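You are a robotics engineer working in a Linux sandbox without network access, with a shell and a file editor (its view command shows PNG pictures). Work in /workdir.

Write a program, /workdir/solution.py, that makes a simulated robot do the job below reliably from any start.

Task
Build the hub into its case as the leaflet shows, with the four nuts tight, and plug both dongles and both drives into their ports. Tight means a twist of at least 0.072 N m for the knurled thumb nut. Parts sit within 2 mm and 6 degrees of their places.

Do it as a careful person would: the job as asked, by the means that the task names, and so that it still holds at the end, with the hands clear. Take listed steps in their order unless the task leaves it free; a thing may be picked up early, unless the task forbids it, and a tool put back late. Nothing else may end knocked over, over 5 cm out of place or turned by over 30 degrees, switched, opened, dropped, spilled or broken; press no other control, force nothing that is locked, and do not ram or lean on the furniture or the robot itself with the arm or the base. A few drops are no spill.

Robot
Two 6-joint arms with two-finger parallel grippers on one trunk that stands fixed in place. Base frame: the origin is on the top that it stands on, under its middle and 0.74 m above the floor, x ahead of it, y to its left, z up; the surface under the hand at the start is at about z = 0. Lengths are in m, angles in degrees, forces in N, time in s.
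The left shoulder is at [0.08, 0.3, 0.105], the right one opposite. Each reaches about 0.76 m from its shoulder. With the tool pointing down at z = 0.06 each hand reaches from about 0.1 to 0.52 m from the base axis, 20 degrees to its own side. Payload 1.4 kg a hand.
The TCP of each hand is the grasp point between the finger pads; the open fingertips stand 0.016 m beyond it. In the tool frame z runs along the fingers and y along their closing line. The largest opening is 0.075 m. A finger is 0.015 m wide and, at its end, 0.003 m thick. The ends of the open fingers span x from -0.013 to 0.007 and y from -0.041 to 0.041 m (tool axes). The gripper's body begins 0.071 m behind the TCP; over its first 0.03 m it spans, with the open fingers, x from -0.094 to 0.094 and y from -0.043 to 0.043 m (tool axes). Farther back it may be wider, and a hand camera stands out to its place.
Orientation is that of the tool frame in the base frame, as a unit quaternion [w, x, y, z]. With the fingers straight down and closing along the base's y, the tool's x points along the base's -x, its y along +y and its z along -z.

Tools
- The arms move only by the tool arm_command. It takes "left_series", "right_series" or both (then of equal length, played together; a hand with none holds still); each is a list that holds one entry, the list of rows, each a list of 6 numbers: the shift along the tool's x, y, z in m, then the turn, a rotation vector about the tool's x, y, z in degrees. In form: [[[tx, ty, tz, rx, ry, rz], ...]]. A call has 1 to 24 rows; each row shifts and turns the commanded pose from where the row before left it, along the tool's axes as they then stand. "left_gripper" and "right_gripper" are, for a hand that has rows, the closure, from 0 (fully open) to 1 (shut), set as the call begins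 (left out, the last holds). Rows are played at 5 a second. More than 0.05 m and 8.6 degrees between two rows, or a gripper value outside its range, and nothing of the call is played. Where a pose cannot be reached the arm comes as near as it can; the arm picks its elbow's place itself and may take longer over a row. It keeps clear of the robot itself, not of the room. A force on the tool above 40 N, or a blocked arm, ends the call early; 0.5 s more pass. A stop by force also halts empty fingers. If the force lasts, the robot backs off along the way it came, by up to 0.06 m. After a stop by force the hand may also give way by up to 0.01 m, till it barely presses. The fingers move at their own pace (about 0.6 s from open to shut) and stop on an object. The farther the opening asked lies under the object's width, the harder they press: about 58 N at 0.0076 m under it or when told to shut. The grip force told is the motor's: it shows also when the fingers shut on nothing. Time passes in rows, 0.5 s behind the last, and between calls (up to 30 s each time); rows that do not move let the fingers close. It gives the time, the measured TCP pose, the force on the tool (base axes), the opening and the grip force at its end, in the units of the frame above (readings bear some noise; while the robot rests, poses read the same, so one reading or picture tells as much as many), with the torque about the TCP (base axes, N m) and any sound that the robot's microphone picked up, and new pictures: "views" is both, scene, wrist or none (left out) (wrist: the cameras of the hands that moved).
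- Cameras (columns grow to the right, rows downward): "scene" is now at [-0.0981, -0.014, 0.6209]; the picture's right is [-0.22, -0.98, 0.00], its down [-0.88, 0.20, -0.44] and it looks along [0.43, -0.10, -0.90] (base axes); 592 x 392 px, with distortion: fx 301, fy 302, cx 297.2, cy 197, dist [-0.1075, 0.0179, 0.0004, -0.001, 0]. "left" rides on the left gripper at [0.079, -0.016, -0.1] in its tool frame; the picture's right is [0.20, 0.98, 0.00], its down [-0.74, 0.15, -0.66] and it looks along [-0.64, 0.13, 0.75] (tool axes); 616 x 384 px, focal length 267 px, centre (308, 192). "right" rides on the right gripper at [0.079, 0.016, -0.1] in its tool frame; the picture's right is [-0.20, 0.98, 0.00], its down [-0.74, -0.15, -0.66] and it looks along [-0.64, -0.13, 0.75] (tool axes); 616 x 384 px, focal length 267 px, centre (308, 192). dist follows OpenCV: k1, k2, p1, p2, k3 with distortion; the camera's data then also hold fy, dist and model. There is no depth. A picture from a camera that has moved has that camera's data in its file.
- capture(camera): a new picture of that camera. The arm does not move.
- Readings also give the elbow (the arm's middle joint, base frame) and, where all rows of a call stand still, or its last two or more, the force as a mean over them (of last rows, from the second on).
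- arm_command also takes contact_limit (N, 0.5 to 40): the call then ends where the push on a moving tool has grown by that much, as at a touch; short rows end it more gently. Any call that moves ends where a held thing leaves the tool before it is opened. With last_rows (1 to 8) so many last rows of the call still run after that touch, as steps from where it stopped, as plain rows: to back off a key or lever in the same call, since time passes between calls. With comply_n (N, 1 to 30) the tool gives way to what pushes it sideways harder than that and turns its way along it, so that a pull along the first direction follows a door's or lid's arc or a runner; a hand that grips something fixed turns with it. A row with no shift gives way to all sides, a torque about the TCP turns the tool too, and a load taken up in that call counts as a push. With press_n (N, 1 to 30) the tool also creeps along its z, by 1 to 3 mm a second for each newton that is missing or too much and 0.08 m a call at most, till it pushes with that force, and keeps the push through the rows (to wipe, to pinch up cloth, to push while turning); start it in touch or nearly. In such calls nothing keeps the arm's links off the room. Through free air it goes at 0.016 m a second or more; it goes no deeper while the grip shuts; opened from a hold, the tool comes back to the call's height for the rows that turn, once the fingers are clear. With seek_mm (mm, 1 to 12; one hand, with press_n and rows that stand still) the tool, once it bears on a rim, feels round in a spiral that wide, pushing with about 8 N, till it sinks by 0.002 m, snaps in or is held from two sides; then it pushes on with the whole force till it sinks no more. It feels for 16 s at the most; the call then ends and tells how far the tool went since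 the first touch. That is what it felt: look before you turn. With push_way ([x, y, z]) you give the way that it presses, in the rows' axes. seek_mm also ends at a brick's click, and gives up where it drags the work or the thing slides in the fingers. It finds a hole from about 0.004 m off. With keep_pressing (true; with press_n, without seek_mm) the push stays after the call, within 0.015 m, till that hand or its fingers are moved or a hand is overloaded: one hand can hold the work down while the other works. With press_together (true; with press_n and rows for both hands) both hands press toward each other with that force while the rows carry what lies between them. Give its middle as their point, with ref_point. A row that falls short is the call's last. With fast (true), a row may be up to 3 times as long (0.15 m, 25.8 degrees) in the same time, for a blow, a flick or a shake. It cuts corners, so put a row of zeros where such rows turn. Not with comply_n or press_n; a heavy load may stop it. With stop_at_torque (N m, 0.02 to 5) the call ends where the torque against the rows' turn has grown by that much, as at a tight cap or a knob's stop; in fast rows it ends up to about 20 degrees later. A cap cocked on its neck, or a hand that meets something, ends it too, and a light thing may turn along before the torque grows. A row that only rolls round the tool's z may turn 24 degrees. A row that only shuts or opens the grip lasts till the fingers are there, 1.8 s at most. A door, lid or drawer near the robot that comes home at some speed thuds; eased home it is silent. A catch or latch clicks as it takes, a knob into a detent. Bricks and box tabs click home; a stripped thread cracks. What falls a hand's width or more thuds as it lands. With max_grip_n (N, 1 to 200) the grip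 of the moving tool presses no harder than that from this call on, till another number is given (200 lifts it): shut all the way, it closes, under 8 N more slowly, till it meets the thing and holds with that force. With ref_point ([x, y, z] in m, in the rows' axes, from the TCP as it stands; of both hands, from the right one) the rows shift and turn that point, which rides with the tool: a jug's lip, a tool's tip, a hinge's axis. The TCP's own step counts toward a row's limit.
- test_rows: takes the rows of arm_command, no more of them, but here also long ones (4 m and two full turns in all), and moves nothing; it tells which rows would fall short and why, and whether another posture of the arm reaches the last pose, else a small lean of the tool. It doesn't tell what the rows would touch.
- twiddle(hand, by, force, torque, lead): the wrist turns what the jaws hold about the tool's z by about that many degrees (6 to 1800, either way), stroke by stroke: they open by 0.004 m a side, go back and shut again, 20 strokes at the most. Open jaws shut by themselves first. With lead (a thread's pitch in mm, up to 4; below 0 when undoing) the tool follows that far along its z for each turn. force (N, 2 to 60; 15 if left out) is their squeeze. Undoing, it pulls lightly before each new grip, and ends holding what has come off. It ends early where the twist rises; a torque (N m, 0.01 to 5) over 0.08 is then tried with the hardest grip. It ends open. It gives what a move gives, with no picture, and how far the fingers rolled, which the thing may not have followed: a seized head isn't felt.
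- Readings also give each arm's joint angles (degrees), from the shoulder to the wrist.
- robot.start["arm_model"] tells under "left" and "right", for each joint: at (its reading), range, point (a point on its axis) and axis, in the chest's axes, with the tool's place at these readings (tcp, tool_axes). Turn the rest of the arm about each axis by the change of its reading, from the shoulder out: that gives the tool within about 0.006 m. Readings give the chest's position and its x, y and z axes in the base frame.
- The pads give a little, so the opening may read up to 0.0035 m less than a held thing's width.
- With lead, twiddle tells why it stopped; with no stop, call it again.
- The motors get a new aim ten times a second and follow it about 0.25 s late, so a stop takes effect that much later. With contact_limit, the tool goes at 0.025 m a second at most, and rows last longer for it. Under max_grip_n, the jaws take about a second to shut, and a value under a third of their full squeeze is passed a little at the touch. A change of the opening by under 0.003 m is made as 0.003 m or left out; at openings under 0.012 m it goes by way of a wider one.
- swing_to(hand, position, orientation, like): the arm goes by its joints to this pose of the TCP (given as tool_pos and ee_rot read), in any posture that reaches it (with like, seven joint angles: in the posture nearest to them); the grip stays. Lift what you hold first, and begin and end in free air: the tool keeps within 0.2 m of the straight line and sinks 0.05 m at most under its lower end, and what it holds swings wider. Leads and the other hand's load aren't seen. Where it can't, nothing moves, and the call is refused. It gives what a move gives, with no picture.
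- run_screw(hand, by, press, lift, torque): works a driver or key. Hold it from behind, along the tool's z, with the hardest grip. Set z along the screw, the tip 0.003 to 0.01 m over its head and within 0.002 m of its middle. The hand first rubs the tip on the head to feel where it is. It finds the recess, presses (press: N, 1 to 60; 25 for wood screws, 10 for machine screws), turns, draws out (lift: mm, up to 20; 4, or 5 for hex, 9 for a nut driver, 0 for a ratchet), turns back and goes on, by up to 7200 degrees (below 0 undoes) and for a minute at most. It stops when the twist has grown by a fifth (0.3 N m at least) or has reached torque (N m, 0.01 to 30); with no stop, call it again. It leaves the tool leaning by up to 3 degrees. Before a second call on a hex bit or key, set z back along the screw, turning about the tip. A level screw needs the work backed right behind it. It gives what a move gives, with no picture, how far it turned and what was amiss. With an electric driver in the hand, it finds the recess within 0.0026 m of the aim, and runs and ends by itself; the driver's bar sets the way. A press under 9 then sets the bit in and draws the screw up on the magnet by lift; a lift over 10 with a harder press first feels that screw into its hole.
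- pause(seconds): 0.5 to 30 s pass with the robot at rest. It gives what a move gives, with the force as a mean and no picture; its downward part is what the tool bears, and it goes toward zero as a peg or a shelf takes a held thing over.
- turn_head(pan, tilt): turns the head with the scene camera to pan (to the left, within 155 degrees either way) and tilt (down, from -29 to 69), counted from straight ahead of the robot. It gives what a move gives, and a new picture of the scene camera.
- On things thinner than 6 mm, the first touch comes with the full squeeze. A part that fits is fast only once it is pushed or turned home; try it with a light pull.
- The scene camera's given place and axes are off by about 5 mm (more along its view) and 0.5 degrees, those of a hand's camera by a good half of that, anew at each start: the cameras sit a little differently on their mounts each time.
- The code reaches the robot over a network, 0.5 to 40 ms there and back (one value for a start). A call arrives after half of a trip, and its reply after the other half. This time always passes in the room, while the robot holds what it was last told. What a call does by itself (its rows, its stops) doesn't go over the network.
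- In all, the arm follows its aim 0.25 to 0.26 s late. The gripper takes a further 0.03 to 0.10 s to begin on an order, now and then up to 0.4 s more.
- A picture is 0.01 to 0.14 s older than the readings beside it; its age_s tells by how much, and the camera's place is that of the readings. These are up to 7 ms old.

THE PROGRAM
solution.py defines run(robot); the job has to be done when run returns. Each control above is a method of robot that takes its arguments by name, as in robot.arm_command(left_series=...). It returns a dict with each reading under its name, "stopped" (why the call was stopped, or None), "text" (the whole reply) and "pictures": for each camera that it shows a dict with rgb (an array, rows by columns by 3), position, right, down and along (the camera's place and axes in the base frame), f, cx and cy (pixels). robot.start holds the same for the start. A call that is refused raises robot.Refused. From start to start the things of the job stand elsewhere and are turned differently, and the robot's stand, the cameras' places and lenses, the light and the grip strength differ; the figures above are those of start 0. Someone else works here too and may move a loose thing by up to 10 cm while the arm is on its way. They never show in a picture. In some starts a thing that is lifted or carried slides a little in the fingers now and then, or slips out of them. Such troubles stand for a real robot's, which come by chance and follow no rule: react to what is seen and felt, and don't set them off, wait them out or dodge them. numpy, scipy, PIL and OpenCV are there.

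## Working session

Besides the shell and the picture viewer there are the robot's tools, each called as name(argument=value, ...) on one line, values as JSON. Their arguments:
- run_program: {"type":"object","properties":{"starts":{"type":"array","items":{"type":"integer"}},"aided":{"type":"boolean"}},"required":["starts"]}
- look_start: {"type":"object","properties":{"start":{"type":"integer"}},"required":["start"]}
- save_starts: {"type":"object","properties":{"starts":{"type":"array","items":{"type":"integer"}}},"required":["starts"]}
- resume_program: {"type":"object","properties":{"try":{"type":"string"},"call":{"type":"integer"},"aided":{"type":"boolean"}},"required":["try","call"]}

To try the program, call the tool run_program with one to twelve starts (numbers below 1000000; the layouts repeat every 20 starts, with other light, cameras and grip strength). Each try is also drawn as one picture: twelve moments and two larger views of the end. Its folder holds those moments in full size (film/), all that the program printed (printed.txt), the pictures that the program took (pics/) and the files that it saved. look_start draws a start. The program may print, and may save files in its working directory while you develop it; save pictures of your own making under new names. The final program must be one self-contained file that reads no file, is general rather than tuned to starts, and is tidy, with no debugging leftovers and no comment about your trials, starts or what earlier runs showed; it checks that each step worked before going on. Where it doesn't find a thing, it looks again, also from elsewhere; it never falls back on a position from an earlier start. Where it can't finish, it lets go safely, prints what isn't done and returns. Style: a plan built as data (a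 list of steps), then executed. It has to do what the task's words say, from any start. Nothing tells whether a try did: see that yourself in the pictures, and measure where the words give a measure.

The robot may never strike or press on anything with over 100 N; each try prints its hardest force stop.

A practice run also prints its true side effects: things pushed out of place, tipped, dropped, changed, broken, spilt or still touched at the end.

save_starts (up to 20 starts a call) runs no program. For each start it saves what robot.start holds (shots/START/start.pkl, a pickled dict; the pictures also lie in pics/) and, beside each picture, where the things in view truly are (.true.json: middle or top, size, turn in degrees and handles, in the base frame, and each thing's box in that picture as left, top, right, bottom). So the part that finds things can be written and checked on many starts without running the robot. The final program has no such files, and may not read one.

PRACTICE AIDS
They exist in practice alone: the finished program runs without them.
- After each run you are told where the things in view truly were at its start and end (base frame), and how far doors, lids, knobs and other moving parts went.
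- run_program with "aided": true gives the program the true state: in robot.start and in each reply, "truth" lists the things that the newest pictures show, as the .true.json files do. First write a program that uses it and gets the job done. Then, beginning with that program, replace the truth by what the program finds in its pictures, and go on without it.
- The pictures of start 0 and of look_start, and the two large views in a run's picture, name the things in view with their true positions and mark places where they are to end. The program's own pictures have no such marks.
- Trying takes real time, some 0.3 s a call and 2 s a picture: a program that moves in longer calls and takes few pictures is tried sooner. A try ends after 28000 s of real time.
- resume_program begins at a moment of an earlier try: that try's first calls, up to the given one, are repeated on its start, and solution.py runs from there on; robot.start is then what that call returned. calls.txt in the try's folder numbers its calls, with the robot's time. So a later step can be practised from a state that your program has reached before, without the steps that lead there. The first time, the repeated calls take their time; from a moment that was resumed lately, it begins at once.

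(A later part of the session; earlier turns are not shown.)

```bash
cd /workdir; cat src/00_head.py src/20_kit.py src/50_bench.py
```

```text
import contextlib
import copy
import functools
import itertools

import cv2
import numpy as np
from scipy.spatial import ConvexHull
from scipy.spatial.transform import Rotation

# Lengths are in mm and angles in degrees, except in the calls to the robot. The world frame lies on the
# table under the middle of the kit's board, with x away from the robot, y to the left and z up.


class Trouble(Exception):
    """A step did not go as planned."""


# ---------------------------------------------------------------- poses

UP = np.array([0.0, 0.0, 1.0])
SIGNS = (-1, 1)


def frame(rot=np.eye(3), pos=(0, 0, 0)):
    """A pose as a 4 x 4 matrix; like most helpers here it also works on stacks."""
    pose = np.zeros(np.broadcast_shapes(np.shape(rot)[:-2], np.shape(pos)[:-1]) + (4, 4))
    pose[..., :3, :3], pose[..., :3, 3], pose[..., 3, 3] = rot, pos, 1
    return pose


def triple(x, y, z):
    return np.stack(np.broadcast_arrays(x, y, z), -1).astype(float)


def turn(vector):
    vector = np.array(vector, float)
    return Rotation.from_rotvec(vector.reshape(-1, 3), degrees=True).as_matrix().reshape(vector.shape + (3,))


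def shift(x=0.0, y=0.0, z=0.0):
    return frame(pos=triple(x, y, z))


def spin(x=0.0, y=0.0, z=0.0):
    return frame(turn(triple(x, y, z)))


def inv(pose):
    back = np.swapaxes(pose[..., :3, :3], -1, -2)
    return frame(back, -(back @ pose[..., :3, 3:])[..., 0])


def apply(pose, points):
    """The points as the pose places them (for a stack of poses: one set for each)."""
    points = np.asarray(points, float)
    return points @ np.swapaxes(pose[..., :3, :3], -1, -2) + (pose[..., :3, 3] if points.ndim == 1 else pose[..., None, :3, 3])


def twist(change):
    """The pose for three shifts and a rotation vector."""
    change = np.asarray(change, float)
    return frame(turn(change[..., 3:]), change[..., :3])


def twist_of(pose):
    return np.concatenate([pose[..., :3, 3], Rotation.from_matrix(pose[..., :3, :3]).as_rotvec(degrees=True)], -1)


def unit(vector):
    return vector / (np.linalg.norm(vector, axis=-1, keepdims=True) + 1e-12)


def heading(vector):
    return np.degrees(np.arctan2(vector[..., 1], vector[..., 0]))


def angle_about(axis, first, second):
    """The turn about the axis that brings the first vector nearest to the second."""
    level = (first * second).sum(-1) - (first * axis).sum(-1) * (second * axis).sum(-1)
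    return np.degrees(np.arctan2((np.cross(first, second) * axis).sum(-1), level))


def lean_of(pose):
    return np.degrees(np.arccos(np.clip(pose[..., 2, 2], -1, 1)))


def grid(*values):
    """Every combination of the values, as one flat array for each."""
    return [column.ravel() for column in np.meshgrid(*values, indexing='ij')]


# ---------------------------------------------------------------- the kit

GREEN, WOOD, TABLE, WHITE = (88, 128, 100), (140, 105, 65), (165, 155, 138), (165, 165, 158)
BLACK, AMBER, STEEL, GLASS = (44, 44, 48), (165, 124, 45), (160, 160, 160), (78, 112, 132)
RED, BLUE, BRASS, IVORY = (158, 66, 55), (48, 82, 140), (170, 130, 45), (225, 222, 205)
QUADRANTS = list(itertools.product(SIGNS, SIGNS))
BOARD = np.array([150.0, 220.0])    # half its size
MAT = 10.2                          # height of its top
CASE = shift(-10, 0, 31.5)          # the middle of the case bottom's top face, in its nest
POSTS = [(23.4 * a, 23.4 * b) for a, b in QUADRANTS]
POST_TIP = 28.5                     # over the case bottom


class Kind:
    """A sort of part: its shape about the point where it is gripped, and how it may be gripped.

    `widths` are its sizes along the axes on which the fingers may close. The fingertips go `depth` under that point,
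    and the jaws are told to close to `squeeze` under its width. `rests` are the leans of its z axis at which it stays.
    Some of its `core` has to come between the fingers.
    """

    def __init__(self, name, colour, solids, widths, depth, squeeze, rests=(0,)):
        self.name, self.colour, self.widths, self.depth, self.squeeze = name, colour, widths, depth, squeeze
        self.solids = self.dim = self.shaded = self.lying = solids  # as it looks upright, under the hand, in it, and on its side
        self.points = np.vstack([solid.dotted(5) for solid in solids] + [solid.points for solid in solids])
        self.radius, self.core = np.linalg.norm(self.points, axis=1).max(), self.points
        self.rests, self.heights = np.array(rests), -apply(spin(x=rests), self.points)[..., 2].min(1)
        self.is_round, self.flips, self.front = len(rests) > 1, len(rests) == 2, None


def tube(name, length, sections, dark, light, depth, squeeze, rests):
    """A round part with a bore, from sections of (radius, bottom, top)."""
    def solids(side, end):
        return ([prism(ring(radius), low, high, side, top=end, bottom=end) for radius, low, high in sections]
                + [prism(ring(1.5, count=12), -length / 2 - 0.05, length / 2 + 0.05, np.multiply(end, 0.35))])
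    kind = Kind(name, light, solids(dark, light), {0: 2 * sections[0][0], 2: length}, depth, squeeze, rests)
    kind.dim, kind.shaded, kind.lying = solids(dark, dark), solids(dark, np.multiply(light, 0.45)), solids(light, dark)
    kind.core = np.outer(np.linspace(-length / 2, length / 2, 13), UP)
    return kind


def plug(name, length, width, colour):
    """A USB plug along x with a label on its back, gripped 8 mm from its rear end."""
    front = length - 8
    solids = [soft_box((-8, front), (-width / 2, width / 2), (-3.5, 3.5), 1.5, colour),
              box((-4, -0.6), (-2.6, 2.6), (3.45, 3.55), STEEL), box((front, front + 12), (-6, 6), (2.05, 2.25), STEEL),
              box((front, front + 11.9), (-5.9, 5.9), (-2.25, 2.05), STEEL, sharp=False)]
    kind = Kind(name, colour, solids, {1: width}, 3.5, 9)
    kind.front = front
    return kind


SHORT = tube('short spacer', 8, [(3.75, -4, 4)], (112, 46, 38), RED, 2.0, 5, (0, 90))
LONG = tube('long spacer', 12, [(3.75, -6, 6)], (140, 143, 125), IVORY, 0.0, 5, (0, 90))
NUT = tube('nut', 9, [(6, -1.5, 4.5), (4, -4.5, -1.5)], (120, 95, 28), BRASS, 2.0, 4, (0, 56.3, 90, 180))
HUB = Kind('hub', AMBER,
           [prism(rounded(27, 2.5), -0.8, 0.8, AMBER), box((-27, -18), (-4, 4), (0.8, 4.8), AMBER, top=STEEL, sharp=False),
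            box((-20, 20), (-12, 12), (0.8, 6), AMBER, sharp=False)]
           + [box((11.85 * a - 6.8, 11.85 * a + 6.8), (13 * b, 27 * b), (0.8, 6.5), AMBER, top=STEEL) for a, b in QUADRANTS],
           {0: 54, 1: 54}, 4.5, 4)
COVER = Kind('cover', GLASS, [prism(rounded(29, 3), -1.5, 1.5, GLASS)], {0: 58, 1: 58}, 4.5, 4)
DONGLE = plug('dongle', 20, 14.8, BLACK)
RED_DRIVE = plug('red drive', 44, 15.9, RED)
BLUE_DRIVE = plug('blue drive', 44, 15.9, BLUE)

# The parts for which the board has a stand, and how they lie there.
PEGS = list(itertools.product((-115, -72), (-141, -105, 105, 141)))
STANDS = ([(SHORT, shift(x, y, 19)) for x, y in PEGS[:4]]
          + [(HUB, shift(0, 135, 24.8)), (COVER, shift(0, -135, 25.5))]
          + [(kind, shift(82 - kind.front, y, 22.5))
             for kind, y in ((DONGLE, 110), (DONGLE, -110), (BLUE_DRIVE, 155), (RED_DRIVE, -155))])
SPARE_STANDS = [(LONG, shift(x, y, 21)) for x, y in PEGS[4:]]


class Part(Body):
    def __init__(self, kind, pose):
        super().__init__(kind.lying if abs(pose[2, 2]) < 0.3 else kind.solids, pose)
        self.kind = kind

    def hold(self, pose):
        self.pose, self.held, self.solids = pose, True, self.kind.shaded


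def make_board():
    """The board with its nest, pegs and stands; first the slab, whose edge is bevelled."""
    slab = [(a * (BOARD[0] - inset), b * (BOARD[1] - inset), z) for a, b in QUADRANTS for inset, z in ((2.5, MAT - 0.05), (0, 7), (0, 0))]
    solids = [Solid(slab, WOOD, sharp=False), box((-147.5, 147.5), (-217.4, 217.4), (MAT - 0.05, MAT), GREEN),
              box((-45.8, 25.8), (-35.8, 35.8), (MAT, 25.9), WHITE),
              box((-16.7, 16.7), (118.3, 151.7), (MAT, 24), WHITE), box((-16.7, 16.7), (-151, -119), (MAT, 24), WHITE)]
    for a, b in QUADRANTS:
        solids.append(box((-10 + 18.3 * a, -10 + 35.8 * a), (31.6 * b, 35.8 * b), (25.9, 29.8), WHITE))
        solids.append(box((-10 + 31.6 * a, -10 + 35.8 * a), (18.3 * b, 31.3 * b), (25.9, 29.8), WHITE))
    for x, y in PEGS:
        solids += [prism(ring(3.3, x, y, 16), MAT, 15, WHITE), prism(ring(1.5, x, y, 8), 15, 19, WHITE, sharp=False)]
    for b in SIGNS:
        solids += [box((x, 80.8), (b * y - 4.9, b * y + 4.9), (MAT, 19), WHITE) for x, y in ((39.2, 155), (63.4, 110))]
    return Body(solids)


def make_case():
    posts = [Solid([(*point, z) for radius, z in ((1.5, 0), (1.5, POST_TIP - 2), (0.5, POST_TIP)) for point in ring(radius, x, y, 12)],
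                   (130, 135, 130), sharp=False) for x, y in POSTS]
    return Body([prism(rounded(31, 3), -5.5, 0, BLACK)] + posts, CASE)


# ---------------------------------------------------------------- the bench

HEADROOM = 15.0     # between a travelling hand, or its load, and what is under it


class Terrain:
    """The height of what stands on the bench, on a 1 mm grid, with everything widened by a margin."""

    CORNER, SIZE = np.array([-450, -650]), np.array([800, 1300])

    def __init__(self, bodies, margin):
        self.heights = np.zeros(self.SIZE[::-1], np.float32)
        pieces = [apply(body.pose, solid.points) for body in bodies for solid in body.solids]
        for points in sorted(pieces, key=lambda points: points[:, 2].max()):
            outline = cv2.convexHull(np.round(8 * (points[:, :2] - self.CORNER)).astype(np.int32))
            cv2.fillConvexPoly(self.heights, outline, points[:, 2].max(), shift=3)
            cv2.polylines(self.heights, [outline], True, points[:, 2].max(), round(2 * margin), shift=3)
        leaflet = 1.37 * (np.arange(self.SIZE[0]) + self.CORNER[0] - BOARD[0] - 15 + margin)
        np.maximum(self.heights, leaflet.astype(np.float32), out=self.heights)

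    def room(self, poses, points):
        """For each pose, how high the lowest of the points stays above what is under it."""
        if len(poses) > 200:
            return np.concatenate([self.room(some, points) for some in np.array_split(poses, len(poses) // 100)])
        placed = apply(poses, points)
        cells = np.clip(placed[..., :2] - self.CORNER + 0.5, 0, self.SIZE - 1).astype(int)
        return (placed[..., 2] - self.heights[cells[..., 1], cells[..., 0]]).min(-1)


def ground_at(point):
    return np.where(np.all(np.abs(point[..., :2]) < BOARD, axis=-1), MAT, 0.0)


class Bench:
    """What is known of the board, the parts and the arms; it looks, and moves the arms through free air."""

    def __init__(self, robot):
        self.robot = robot
        self.table = Body([box((-2000, 2000), (-2000, 2000), (-9, 0), TABLE, sharp=False)])
        self.board, self.case = make_board(), make_case()
        self.loose = [Part(kind, pose) for kind, pose in STANDS]
        self.attempted, self.failed = None, []      # the tool's latest goal, and those at which something went wrong
        self.dice = np.random.default_rng(1)
        base = self.find_base()
        self.arms = [Arm(robot, side, base) for side in ('left', 'right')]
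        self.arms[1].mate, self.arms[0].mate = self.arms
        self.plates = Body([box((15, 106), (195 * b, 410 * b), (0, 4), BLACK, sharp=False) for b in SIGNS], base)

    def find_base(self):
        """Where the robot stands in the world frame, from the green mat as the scene camera sees it."""
        turned = (self.robot.turn_head(pan=pan, tilt=62) for pan in (0, 25, -25))
        for reply in itertools.chain([self.robot.start], turned):
            view, marks = View(reply['pictures']['scene']), [self.board, self.case]
            tones = tone(cv2.GaussianBlur(view.rgb, (0, 0), 1))
            green = np.all((tones - np.median(tones, axis=(0, 1)))[..., 1:] < (-0.13, 0), axis=-1)
            _, labels, stats, _ = cv2.connectedComponentsWithStats(np.uint8(green))
            places = view.on_level(np.indices(view.size).T, MAT)[..., :2].astype(np.float32)
            for label in 1 + np.argsort(-stats[1:, cv2.CC_STAT_AREA])[:3]:
                middle, _, angle = cv2.minAreaRect(places[labels == label])
                view.pose = inv(shift(*middle) @ spin(z=(angle + 45) % 90 - 45)) @ view.given
                if Fit(view, [self.table] + marks, marks, {view: (5, 5, 8, 0.4, 0.4, 1)}, (6, 4, 3, 2), gap=1).share > 0.4:
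                    base = view.pose @ inv(view.given)
                    level = spin(z=heading(base[:3, 0]))
                    return frame(level[:3, :3], -apply(level, inv(base)[:3, 3]) * (1, 1, 0))
        raise Trouble('the board is not in view')

    def bodies(self, arm):
        return [self.table, self.plates, self.board, self.case] + self.loose + fingers(arm.width) + [arm.load] * bool(arm.load)

    def terrain(self, margin, without=None, mast=58):
        """The kit, the robot's mast, and room for whatever lies on the table further out."""
        mast = Body([prism(ring(mast, count=12), 0, 900, BLACK)], self.arms[0].base)
        aside = Body([box((-200, 300), (b * near, b * 700), (0, height), TABLE) for b in SIGNS for near, height in ((295, 65), (460, 145))])
        board = Body([box(*np.outer(BOARD - inset, SIGNS), (0, top), WOOD) for inset, top in ((0, 8), (1.5, 9.5))] + self.board.solids[1:])
        return Terrain([self.plates, board, self.case, mast, aside] + [part for part in self.loose if part is not without], margin)

    def guard(self, margin):
        """The room about the case that the gripper's body keeps out of."""
        return Terrain([Body(self.case.solids, shift(z=8) @ self.case.pose)], margin)

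    def look(self, arm, strained=False):
        """Takes a picture with the hand's camera, and corrects by it where the case is and, unless it is strained, the arm."""
        view = arm.capture()
        view.bodies = self.bodies(arm)
        marks = [self.board, self.case] + [part for part in self.loose if part.kind not in (NUT, LONG, HUB)]
        usual, tries = arm.doubt, []
        for slid in (1.5 * strained, 6, 25):    # how far the board may have slid
            arm.doubt = usual.copy()
            arm.unsettle(slid, strained)
            spread = arm.camera_spread()[0]
            sharp = np.linalg.norm(spread.T * (1, 1, 1, 3, 3, 3)) < 2.5
            self.case.pose = CASE
            fit = Fit(view, view.bodies, marks, {view: spread, self.case: (0.4, 0.4, 0, 0, 0, 0.7)}, search=() if sharp else (4, 2, 1))
            fit.undo()
            tries.append((fit.share - 0.08 * len(tries), fit, arm.doubt))
            if fit.share > 0.62 or len(fit.good) < 250:
                break
        _, fit, arm.doubt = max(tries, key=lambda each: each[0])
        view.placed = fit.share > 0.4
        fit.put(fit.values * view.placed)
        if view.placed and not strained:
            arm.learn(fit)
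        else:
            arm.doubt = usual
        return view

    def travel(self, arm, goal, width=None):
        """Takes the hand up, over all that is in its way, and down to the goal. The other hand makes way."""
        if not arm.mate.parked:
            self.park(arm.mate)
        arm.parked, self.attempted = False, goal
        self.fly(arm, goal, width)

    def park(self, arm):
        self.fly(arm, frame(pos=arm.foot * (1, 1, 0)) @ spin(z=40 * arm.sign) @ shift(250, 0, 190) @ attitude(0, 25))
        arm.parked = True

    def route(self, arm, goal, points):
        """Poses that lead over all that is in the way; if the mast is, they swing out from it."""
        terrain, guard = self.terrain(8, mast=46), self.guard(17)
        count = int(max(np.linalg.norm(arm.miss(goal)) / 20, np.abs(arm.joints_for(goal) - arm.joints).max() / 6)) + 2
        for detour in (0, 3, 6):
            swing = np.pad(np.full(count, 20.0 * detour), detour, 'linear_ramp')
            poses = shift(x=swing) @ arm.between(goal, np.pad(np.linspace(0, 1, count), detour, 'edge'))
            outward = 2 * np.maximum(6 - arm.leeway(poses[1:-1])[:, 6:7], 0) * unit((poses[1:-1, :3, 3] - arm.foot) * (1, 1, 0))
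            poses[1:-1, :3, 3] += outward
            for _ in range(2):
                heights = apply(poses, TIP)[:, 2]
                lacking = np.maximum(0, np.maximum(HEADROOM - terrain.room(poses, points), -guard.room(poses, PALM_POINTS)))
                lacking[[0, -1]] *= lacking[[0, -1]] < 250
                wanted = heights + lacking
                wanted = np.max([wanted, np.r_[wanted[1:], 0], np.r_[0, wanted[:-1]]], 0)
                wanted = np.minimum(np.maximum.accumulate(wanted), np.maximum.accumulate(wanted[::-1])[::-1])
                if wanted.max() > 250:
                    break
                poses = arm.eased(shift(z=wanted - heights) @ poses)
            else:
                return [poses[0], *poses, poses[-1], goal]
        raise Trouble('there is no way for the hand')

    def fly(self, arm, goal, width=None):
        """Goes to the goal by its route. The jaws take the new width only once they are clear of everything."""
        changes = width is not None and abs(width - arm.width) > 1
        widths = np.linspace(arm.width, width, 3) if changes else [arm.width]
        points = np.vstack([hand_points(each) for each in widths])
        if arm.load:
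            points = np.vstack([points, apply(arm.load.pose, arm.load.kind.points)])
        poses = np.array(self.route(arm, goal, points))
        try:
            if changes:
                arm.follow(poses[:1])
            arm.follow(poses[int(changes):], width=width)
        except Trouble:
            if not arm.has_lost_load:
                arm.follow(poses[np.linalg.norm(arm.miss(poses), axis=1).argmin()::-1][1:5])
            raise
        off = twist_of(inv(arm.read) @ arm.command)
        if np.linalg.norm(off[:3]) > 5 or np.linalg.norm(off[3:]) > 1.2:
            arm.restart()

    def viewpoints(self, arm, spots, lowest):
        """Poses over the bench that the arm can take, how well each shows each of the spots, and from what direction."""
        low, high = np.maximum(spots[:, :2].min(0) - 120, (-230, -300)), np.minimum(spots[:, :2].max(0) + 120, (170, 300))
        x, y, z, yaw, tilt, roll = self.dice.uniform((*low, lowest, -180, -40, -20), (*high, 135, 180, 30, 20), (4000, 6)).T
        poses = shift(x, y, z) @ attitude(yaw, tilt) @ spin(x=roll) @ frame(pos=-TIP)
        poses = poses[arm.leeway(poses).min(1) > 6]
        poses = poses[self.terrain(25).room(poses, hand_points(0)[::5]) > 25]
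        cameras = poses @ arm.mount
        seen, lines = apply(inv(cameras), spots), unit(cameras[:, None, :3, 3] - spots)
        across, down = np.moveaxis(seen[..., :2] / np.maximum(seen[..., 2:], 1), -1, 0)
        free = (np.abs(across) < 1.05) & (np.abs(down) < 0.65) & (np.abs(across) > 0.8 * down + 0.25)
        nearness = np.interp(np.linalg.norm(seen, axis=-1), (110, 240, 380), (1.4, 0.7, 0))
        return poses, free * np.clip((lines[..., 2] - 0.45) / 0.3, 0, 1) * nearness, lines

    def tour(self, spots, interest, count, lowest=35):
        """Views from one place after another, each of which shows much of the spots, and from a new side."""
        options = {arm: self.viewpoints(arm, spots, lowest) for arm in self.arms}
        for _ in range(count):
            gains = {arm: worth @ interest * (0.6 if arm.parked else 1) for arm, (_, worth, _) in options.items()}
            arm = max(gains, key=lambda arm: gains[arm].max(initial=-1))
            pose, shown, line = (field[gains[arm].argmax()].copy() for field in options[arm])
            for _, worth, lines in options.values():
                worth *= 1 - np.minimum(shown / 0.6, 1) * (0.75 + 0.24 * np.exp(4 * ((lines * line).sum(-1) - 1)))
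            with contextlib.suppress(Trouble):
                self.travel(arm, pose, width=0)
                yield self.look(arm)

    def get_bearings(self, arm):
        """Learns the arm's errors from the board's middle, seen from several sides."""
        arm.find_mount()
        poses, worth, _ = self.viewpoints(arm, triple(*grid(np.linspace(-60, 60, 4), np.linspace(-140, 140, 7), 20)), 105)
        worth, joints, placed = worth.mean(1), arm.joints_for(poses), 0
        for _ in range(7):
            best = worth.argmax()
            self.travel(arm, poses[best], width=0)
            placed += self.look(arm).placed
            if placed == 4:
                return
            worth *= np.clip(np.linalg.norm((joints - joints[best]) / (40, 60, 60, 40, 40, 120), axis=1), 0, 1)
        raise Trouble(f'the {arm.side} hand does not find the board')
```

```bash
cd /workdir; cat src/60_moves.py src/65_find.py src/90_run.py
```

```text
# ---------------------------------------------------------------- choosing grasps

TILTS = np.array([-38, -30, -20, -10, -5, 0, 2.5, 5, 10, 15, 20, 25, 30, 34, 38])
YAWS = np.arange(0, 360, 15)
GAP = 4.0                   # between an open finger and the part
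STEADY = 22                 # a round part rights itself from this many degrees
# How far off its middle, how far askew and how much higher up a part may be taken, as a rule and where it lies in a corner.
PROPER = (0, -2, 2, -3.5, 3.5), (0,), (0,)
CRAMPED = (0, -2, 2, -3.5, 3.5, -5, 5, -9, 9), (0, -10, 10, -20, 20, -32, 32, -45, 45), (0, 1.6)


def is_upright(part):
    return lean_of(part.pose) < 20


def lowest(poses, points):
    return apply(poses, points)[..., 2].min(-1)


def is_pegged(part):
    return part.kind.is_round and lowest(part.pose, part.kind.points) > MAT + 3


def rested(kind, poses):
    """The poses into which parts of this kind would settle from these, and by how many degrees they turn for that."""
    axes = poses[:, :3, 2] * np.where(kind.flips & (poses[:, 2:3, 2] < 0), -1, 1)
    leans = np.degrees(np.arccos(np.clip(axes[:, 2], -1, 1)))
    nearest = np.abs(leans[:, None] - kind.rests).argmin(1)
    yaws = heading(axes) + 90 if kind.is_round else heading(poses[:, :3, 0])
    places = shift(*poses[:, :2, 3].T, ground_at(poses[:, :3, 3]) + kind.heights[nearest])
    return places @ spin(z=yaws) @ spin(x=kind.rests[nearest]), np.abs(leans - kind.rests[nearest])


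def at_rest(kind, pose):
    return Part(kind, rested(kind, pose[None])[0][0])


def tumbles(poses):
    """How often a resting part has to be tipped over till it stands upright."""
    return np.ceil((lean_of(poses) - 20) / 90)


def pinches(part, skews):
    """For each width that level jaws can close on, the yaws of the tool at which they do."""
    if part.kind.is_round and abs(part.pose[2, 2]) > 0.9:
        # A spacer binds least on its peg when it is taken askew to the board.
        return [(part.kind.widths[0], YAWS[YAWS % 45 > 0] if is_pegged(part) else YAWS)]
    return [(width, heading(part.pose[:3, axis]) + np.add(*grid((-90, 90), skews)))
            for axis, width in part.kind.widths.items() if abs(part.pose[2, axis]) < 0.2]


def grasps(part, yaws, tilts, offsets=0.0, raises=0.0):
    """The tool's poses for pinching the part, that far off its middle and that much above the proper depth."""
    middle, (sine, cosine) = part.pose[:3, 3], (np.sin(np.radians(tilts)), np.cos(np.radians(tilts)))
    depth = min(part.kind.depth if is_upright(part) else 4.5, middle[2] - ground_at(middle) - 0.9) - raises
    tools = (frame(pos=middle) @ spin(z=yaws) @ shift(x=offsets) @ attitude(0, tilts)
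             @ shift(-3 * sine, 0, (depth - 2.5 * np.abs(sine)) / cosine - TIP[2]))
    return shift(z=np.maximum(0, ground_at(middle) + 0.6 - lowest(tools, FINGER))) @ tools


def tilt_of(tools):
    return np.degrees(np.arctan2(-tools[..., 2, 0], -tools[..., 2, 2]))


class Move:
    """One way of taking a part: the arm, the tool's pose on the part, the part's width there, and where the part goes."""

    def __init__(self, arm, part, grasp, width, goal, merit):
        self.arm, self.part, self.grasp, self.width, self.goal, self.merit = arm, part, grasp, width, goal, merit


def best_of(moves):
    return max((move for move in moves if move and np.isfinite(move.merit)), key=lambda move: move.merit, default=None)


class Planner:
    """Rates the ways in which the arms can move one part, or could if it lay elsewhere."""

    def __init__(self, bench, part):
        self.arms, self.failed = bench.arms, bench.failed
        self.terrains = [bench.terrain(margin, without=part) for margin in (0.5, 2, 5)]
        self.guard = bench.guard(10)

    def rate(self, arm, tools, width, back=6 * UP, care=1.0):
        """How good the tool's poses are for the joints and the fingers; minus infinity where they won't do.

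        An arm is the stiffer and the more exact the less it reaches out; `care` tells how much that counts.
        """
        leeway = np.minimum(arm.leeway(tools), arm.leeway(frame(pos=back) @ tools)).min(1)
        reach = np.linalg.norm(tools[:, :2, 3] - arm.foot[:2], axis=1)
        merits = np.where(leeway > LEEWAY, 0.1 * np.minimum(leeway, 12) - care * (reach / 300) ** 2, -np.inf)
        merits -= 0.002 * np.abs(arm.joints_for(tools)[:, 5])
        for failed in self.failed:
            merits -= 5 * np.exp(-np.linalg.norm((tools - failed)[:, :3] / (0.7, 0.7, 0.7, 40), axis=(1, 2)) ** 2)
        points, fits = np.vstack([hand_points(width + 2 * GAP), hand_points(width + 1)[:2 * len(FINGER_POINTS)]]), np.isfinite(merits)
        fits[fits] = self.guard.room(tools[fits], PALM_POINTS) > 0
        for terrain, loss in zip(self.terrains, (np.inf, 4, 1.5)):
            fits[fits] = terrain.room(tools[fits], points) > 0.3
            merits[~fits] -= loss
        return merits

    def picks(self, part, choices=PROPER):
        """For each arm and width, the grasps that it can take the part with, and their merits."""
        offsets, skews, raises = choices
        for arm, (width, yaws) in itertools.product(self.arms, pinches(part, skews)):
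            yaws, tilts, aside, higher = grid(yaws, TILTS, offsets, raises)
            tools = grasps(part, yaws, tilts, aside, higher)
            across, core = (apply(inv(tools) @ part.pose, points) for points in (part.kind.points, part.kind.core))
            bite = np.minimum(TIP[2] - core[..., 2], 5.5 - np.abs(core[..., 0])).max(1)
            merits = self.rate(arm, tools, width) - 0.8 * np.abs(aside) - 3 * higher - np.ptp(across[..., 1], axis=1) + width
            merits -= np.where(bite > 1.2, 2 * np.maximum(2.2 - bite, 0), np.inf) + 0.1 * part.kind.is_round * np.maximum(tilts - 20, 0)
            sight = np.linspace(TIP, arm.mount[:3, 3], 30)[2:]
            merits -= 3 * (self.terrains[0].room(tools, sight) < 0)
            keep = np.isfinite(merits)
            if keep.any():
                yield arm, width, inv(part.pose) @ tools[keep], merits[keep]

    def to_seat(self, part, seat, back, liking):
        """The best move straight to the seat, which the part enters from `back`. `liking` rates the tool's poses there."""
        moves, seats = [], seat @ spin(z=YAWS if part.kind.is_round else [0])
        for arm, width, holds, merits in self.picks(part) if is_upright(part) else []:
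            pick, way = grid(range(len(holds)), range(len(seats)))
            tools = seats[way] @ holds[pick]
            merits = merits[pick] + liking(arm, tools)
            # Of the grasps that put the tool in the same pose at the seat, only the best one is worth rating.
            order = np.argsort(-merits)
            some = order[np.unique(np.round(tools[order].reshape(-1, 16), 2) + 0.0, axis=0, return_index=True)[1]]
            merits = merits[some] + self.rate(arm, shift(z=1.2) @ tools[some], width, back, care=2.5)
            k = some[merits.argmax()]
            moves.append(Move(arm, part, holds[pick[k]], width, seats[way[k]], merits.max()))
        return best_of(moves)

    def to_ground(self, part, spot, picks=None):
        """For each arm and each way its hand may face, the move to the spot that leaves the part most nearly upright."""
        moves, kind = [], part.kind
        for arm, width, holds, merits in picks or self.picks(part):
            turned = attitude(0, TILTS)[:, None] @ inv(holds)
            settled, turns = rested(kind, turned.reshape(-1, 4, 4))
            losses = 20 * tumbles(settled) + np.where(turns > (STEADY if kind.is_round else 6), np.inf, 0.15 * turns)
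            merits = merits - losses.reshape(len(TILTS), -1) - 0.02 * np.abs(TILTS[:, None] - 10)
            holds, turned, merits = holds[merits.argmax(1)], turned[np.arange(len(TILTS)), merits.argmax(1)], merits.max(1)
            turned[:, :3, 3] = 0
            under = np.minimum(lowest(turned, kind.points), lowest(turned @ holds, FINGER_POINTS) - 0.5)
            for yaw in YAWS[::2]:
                goals = frame(pos=spot) @ spin(z=yaw) @ shift(z=-under) @ turned
                rated = np.where(self.terrains[2].room(goals, kind.points) > -1, merits + self.rate(arm, goals @ holds, width), -np.inf)
                moves.append(Move(arm, part, holds[rated.argmax()], width, goals[rated.argmax()], rated.max()))
        return sorted((move for move in moves if np.isfinite(move.merit)), key=lambda move: -move.merit)

    def stopover(self, part, spots, *seating):
        """A move to one of the spots, from which the part can go on to its seat or be tipped nearer to upright."""
        for spot in spots:
            moves = self.to_ground(part, spot)[:12 if part.kind.is_round else None]
            for move in moves:
                laid = at_rest(part.kind, move.goal)
                if is_upright(laid):
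                    further = self.to_seat(laid, *seating)
                else:
                    further = best_of(other for other in self.to_ground(laid, spot)
                                      if tumbles(at_rest(part.kind, other.goal).pose) < tumbles(laid.pose))
                move.merit += further.merit if further else -np.inf
                if further and part.kind.is_round and is_upright(laid):
                    return move
            if best_of(moves):
                return best_of(moves)
        return None


# ---------------------------------------------------------------- finding parts

AREA = np.array([(-260, -290), (165, 290)])     # where parts may lie


def along_axes(pose, spread):
    """Deviations along and about the axes in which the pose is given, for a Fit of the thing that has this pose."""
    spread = spread if np.ndim(spread) == 2 else np.diag(spread)
    return np.kron(np.eye(2), pose[:3, :3].T) @ spread[:, spread.any(0)]


def oddness(change):
    """How clearly (0 to 1) a change of tone is more than grain or shadow."""
    scaled = change / (0.08, 0.06, 0.08)
    scaled[..., 0] = np.maximum(scaled[..., 0], -0.3 * scaled[..., 0])
    return np.clip(np.linalg.norm(scaled, axis=-1) - 1, 0, 1)


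class Ground:
    """How a picture differs from the bare mat and table, where the known bodies leave these in view."""

    def __init__(self, view):
        self.view, self.bodies = view, view.bodies + [Body([box((-94, 10), (-50, 50), (-100, -58), BLACK)], held=True)]
        pixels = np.indices(view.size, dtype=float).T
        colours = view.cast(self.bodies, pixels[::2, ::2].reshape(-1, 2))[1].reshape(pixels[::2, ::2].shape[:2] + (3,))
        places, tones = view.on_level(pixels, 0)[..., :2], tone(view.rgb)
        within = np.all((places > AREA[0]) & (places < AREA[1]), axis=-1)
        self.bare, self.change, self.open = np.zeros_like(tones), np.zeros_like(tones), np.zeros(within.shape, np.float32)
        for colour in (GREEN, TABLE):
            mask = cv2.resize(np.uint8(np.all(colours == colour, axis=-1)), tuple(view.size), interpolation=cv2.INTER_NEAREST)
            mask = within & (cv2.erode(mask, np.ones((3, 3))) > 0)
            if mask.sum() > 500:
                self.bare[mask], self.change[mask], self.open[mask] = tone(colour), tones[mask] - np.median(tones[mask], axis=0), 1
        # Shade is the median brightness nearby; covered pixels vote for black and white in turn, which cancels out.
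        votes = np.where(self.open, np.clip(128 + 80 * self.change[..., 0], 0, 255), pixels.sum(-1) % 2 * 255)
        self.change[..., 0] -= self.open * (cv2.medianBlur(np.uint8(votes), 41) - 128.0) / 80

    def shows(self, colour, bare, change):
        return 2 / (2 + (bare + change - tone(colour)) ** 2 @ TONE_TRUST) * oddness(change)

    def suspects(self, kind):
        """Places with a patch of about this kind's size and, for the small round ones, its colour; the largest first."""
        patches = np.uint8((self.shows(kind.colour, self.bare, self.change) if kind.is_round else oddness(self.change)) > 0.5)
        _, labels, _, middles = cv2.connectedComponentsWithStats(cv2.dilate(patches, np.ones((3, 3))))
        places = self.view.on_level(middles, ground_at(self.view.on_level(middles, MAT))[:, None] + kind.heights[0])
        areas = np.bincount(labels.ravel(), patches.ravel()) * self.pixel_area(places)
        return [places[k] for k in np.argsort(-areas) if 0.2 < areas[k] / kind.radius ** 2 < 4]

    def pixel_area(self, places):
        seen = apply(inv(self.view.pose), places)
        return seen[..., 2] ** 3 / np.linalg.norm(seen, axis=-1) / self.view.focal.prod()

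    def likeness(self, part, offsets):
        """For each offset of the part, the area (mm2) over which the picture shows it, less that which speaks against it."""
        view, kind = self.view, part.kind
        middles = view.pixels(apply(inv(view.pose), part.pose[:3, 3] + np.vstack([np.zeros(3), offsets])))
        area = self.pixel_area(part.pose[:3, 3])
        step = (kind.radius + 4) / 14 / np.sqrt(area)
        pixels = middles[0] + step * np.transpose(grid(*[np.arange(-16, 17)] * 2))
        _, colours, owners = view.cast([part] + self.bodies, pixels)
        spots, covered = pixels + (middles[1:] - middles[0])[:, None], owners == 0
        bare, change = view.sample(spots, self.bare), view.sample(spots, self.change)
        shown = self.shows(np.where(covered[:, None], colours, kind.colour), bare, change)
        missing = oddness(tone(colours) - bare) * (1 - oddness(change))
        gains = np.where(covered, shown - missing, -shown * (shown > 0.5))
        return (gains * (view.sample(spots, self.open) == 1) * view.inside(spots)).sum(1) * step ** 2 * area


def locate(view, part, spread, looks=None):
    """Corrects where a part lies, within deviations along and about the world's axes, in the best of its looks; gives the fit."""
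    spread = np.multiply(spread, (1, 1, 1, 1, 1, not (part.kind.is_round and abs(part.pose[2, 2]) > 0.9)))
    bodies, usual, fits = view.bodies + [part] * (part not in view.bodies), part.solids, []
    for part.solids in [usual] + [solids for solids in looks or [] if solids is not usual]:
        fits.append(Fit(view, bodies, [part], {part: along_axes(part.pose, spread)}, search=(2, 1), spacing=1.5))
        fits[-1].undo()
    fit, part.solids = max(fits, key=lambda fit: fit.share), usual
    fit.put(fit.values * fit.holds)
    return fit


def square(reach, count=13):
    return triple(*grid(*[np.linspace(-reach, reach, count)] * 2), 0)


def guesses(kind, place):
    """The poses in which a part may rest near the place, on the table, the mat or a stand, each with the offsets that it may have."""
    at_edge = np.ptp(ground_at(place + square(12))) > 0
    spots = place + (square(12, 25) if at_edge and kind.is_round else square(max(6, kind.radius / 2)))
    for ground in np.unique(ground_at(spots)):
        some = spots[ground_at(spots) == ground]
        middle = some[np.linalg.norm(some - some.mean(0), axis=1).argmin()]
        for rest, height in zip(kind.rests, kind.heights):
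            for yaw in [0] if kind.is_round and rest % 180 == 0 else YAWS[:12] if kind.flips else YAWS:
                yield shift(*middle[:2], ground + height) @ spin(z=yaw) @ spin(x=rest), some - middle
    for other, pose in STANDS + SPARE_STANDS:
        if other is kind and np.linalg.norm(pose[:2, 3] - place[:2]) < 30 + kind.radius / 2:
            yield pose, square(4)


def identify(views, kind, place):
    """The part of this kind that rests near the place as the views show it, if there is one."""
    grounds, best, merit = [Ground(view) for view in views], None, 0.55
    for pose, offsets in guesses(kind, place):
        scores = np.mean([ground.likeness(Part(kind, pose), offsets) for ground in grounds], 0) / kind.radius ** 2
        if scores.max() > -0.3:
            part = Part(kind, frame(pos=offsets[scores.argmax()]) @ pose)
            share = np.mean([locate(view, part, (1, 1, 0, 0, 0, 5)).share for view in views])
            if share + 0.3 * scores.max() > merit:
                best, merit = part, share + 0.3 * scores.max()
    say('   identify', kind.name, place, merit, *([lean_of(best.pose), best.pose[:3, 3], heading(best.pose[:3, 0])] if best else []))
    return best


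class Finder(Bench):
    """Keeps track of the loose parts, and looks for those that are missing."""

    def __init__(self, robot):
        super().__init__(robot)
        self.missing = [(kind, None) for kind in 4 * (LONG, NUT)]   # with the place where each was last known to be

    def lose(self, part, place):
        self.loose = [other for other in self.loose if other is not part]
        self.missing.append((part.kind, place))

    def search(self):
        """Looks over the bench till all missing parts are found, first where they were last."""
        spots = triple(*grid(*(np.arange(low, high, 20) for low, high in (AREA + ((40, 20), (0, 0))).T)), MAT)
        interest = 1 + sum(30 * np.exp(-(np.linalg.norm(spots - place, axis=1) / 90) ** 2) for _, place in self.missing if place is not None)
        checked = []
        for view in self.tour(spots, interest * np.ones(len(spots)), 22 if self.missing else 0, lowest=75):
            ground = Ground(view)
            for kind in dict(self.missing):
                for place in ground.suspects(kind):
                    known = [part.pose[:3, 3] for part in self.loose if part.kind is kind] + checked
                    near = np.linalg.norm(place - view.pose[:3, 3]) < 320
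                    if near and kind in dict(self.missing) and all(np.linalg.norm(place - other) > 9 for other in known):
                        checked.append(place)
                        self.inspect(kind, place)
            if not self.missing:
                return

    def inspect(self, kind, place):
        """Takes a close look from three sides at what may be a missing part."""
        views = list(self.tour(place[None], np.ones(1), 3))
        part = identify(views, kind, place) if views else None
        if part and Terrain(self.loose + [self.case], 2).room(part.pose, np.zeros((1, 3))) > 0:
            self.loose.append(part)
            del self.missing[[missed for missed, _ in self.missing].index(kind)]

    def find(self, kind):
        """The loose parts of this kind, those that stand upright first."""
        if not any(part.kind is kind for part in self.loose):
            self.search()
        parts = [part for part in self.loose if part.kind is kind]
        if not parts:
            raise Trouble(f'the {kind.name} is not to be found')
        return sorted(parts, key=lambda part: tumbles(part.pose))


# ---------------------------------------------------------------- the job


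def port(kind, side, end):
    """The seat of a plug in the port on the left (1) or right (-1) side, at the far (1) or near (-1) end."""
    return shift(11.85 * end, (39 - SOCKET + kind.front) * side, 12.45) @ spin(z=-90 * side)


# Each step: the skill, the part, and its seat in the frame of the case bottom's top face.
PLAN = ([('stack', SHORT, shift(x, y, 4)) for x, y in POSTS]
        + [('stack', HUB, shift(z=8.8))]
        + [('stack', LONG, shift(x, y, 15.6)) for x, y in POSTS]
        + [('stack', COVER, shift(z=23.1))]
        + [('screw', NUT, shift(x, y, 29.1)) for x, y in POSTS]
        + [('plug_in', kind, port(kind, side, end))
           for kind, side, end in ((DONGLE, 1, -1), (DONGLE, -1, 1), (RED_DRIVE, 1, 1), (BLUE_DRIVE, -1, -1))])


def run(robot):
    worker, left = None, list(PLAN)
    try:
        worker = Worker(robot)
        worker.prepare()
        while left:
            worker.carry_out(*left[0])
            del left[0]
    except Exception as trouble:
        print(f'Stopped: {trouble}.')
        print('Not done:', ', '.join(f'{skill} {kind.name}' for skill, kind, _ in left))
    if worker:
        worker.finish()
```

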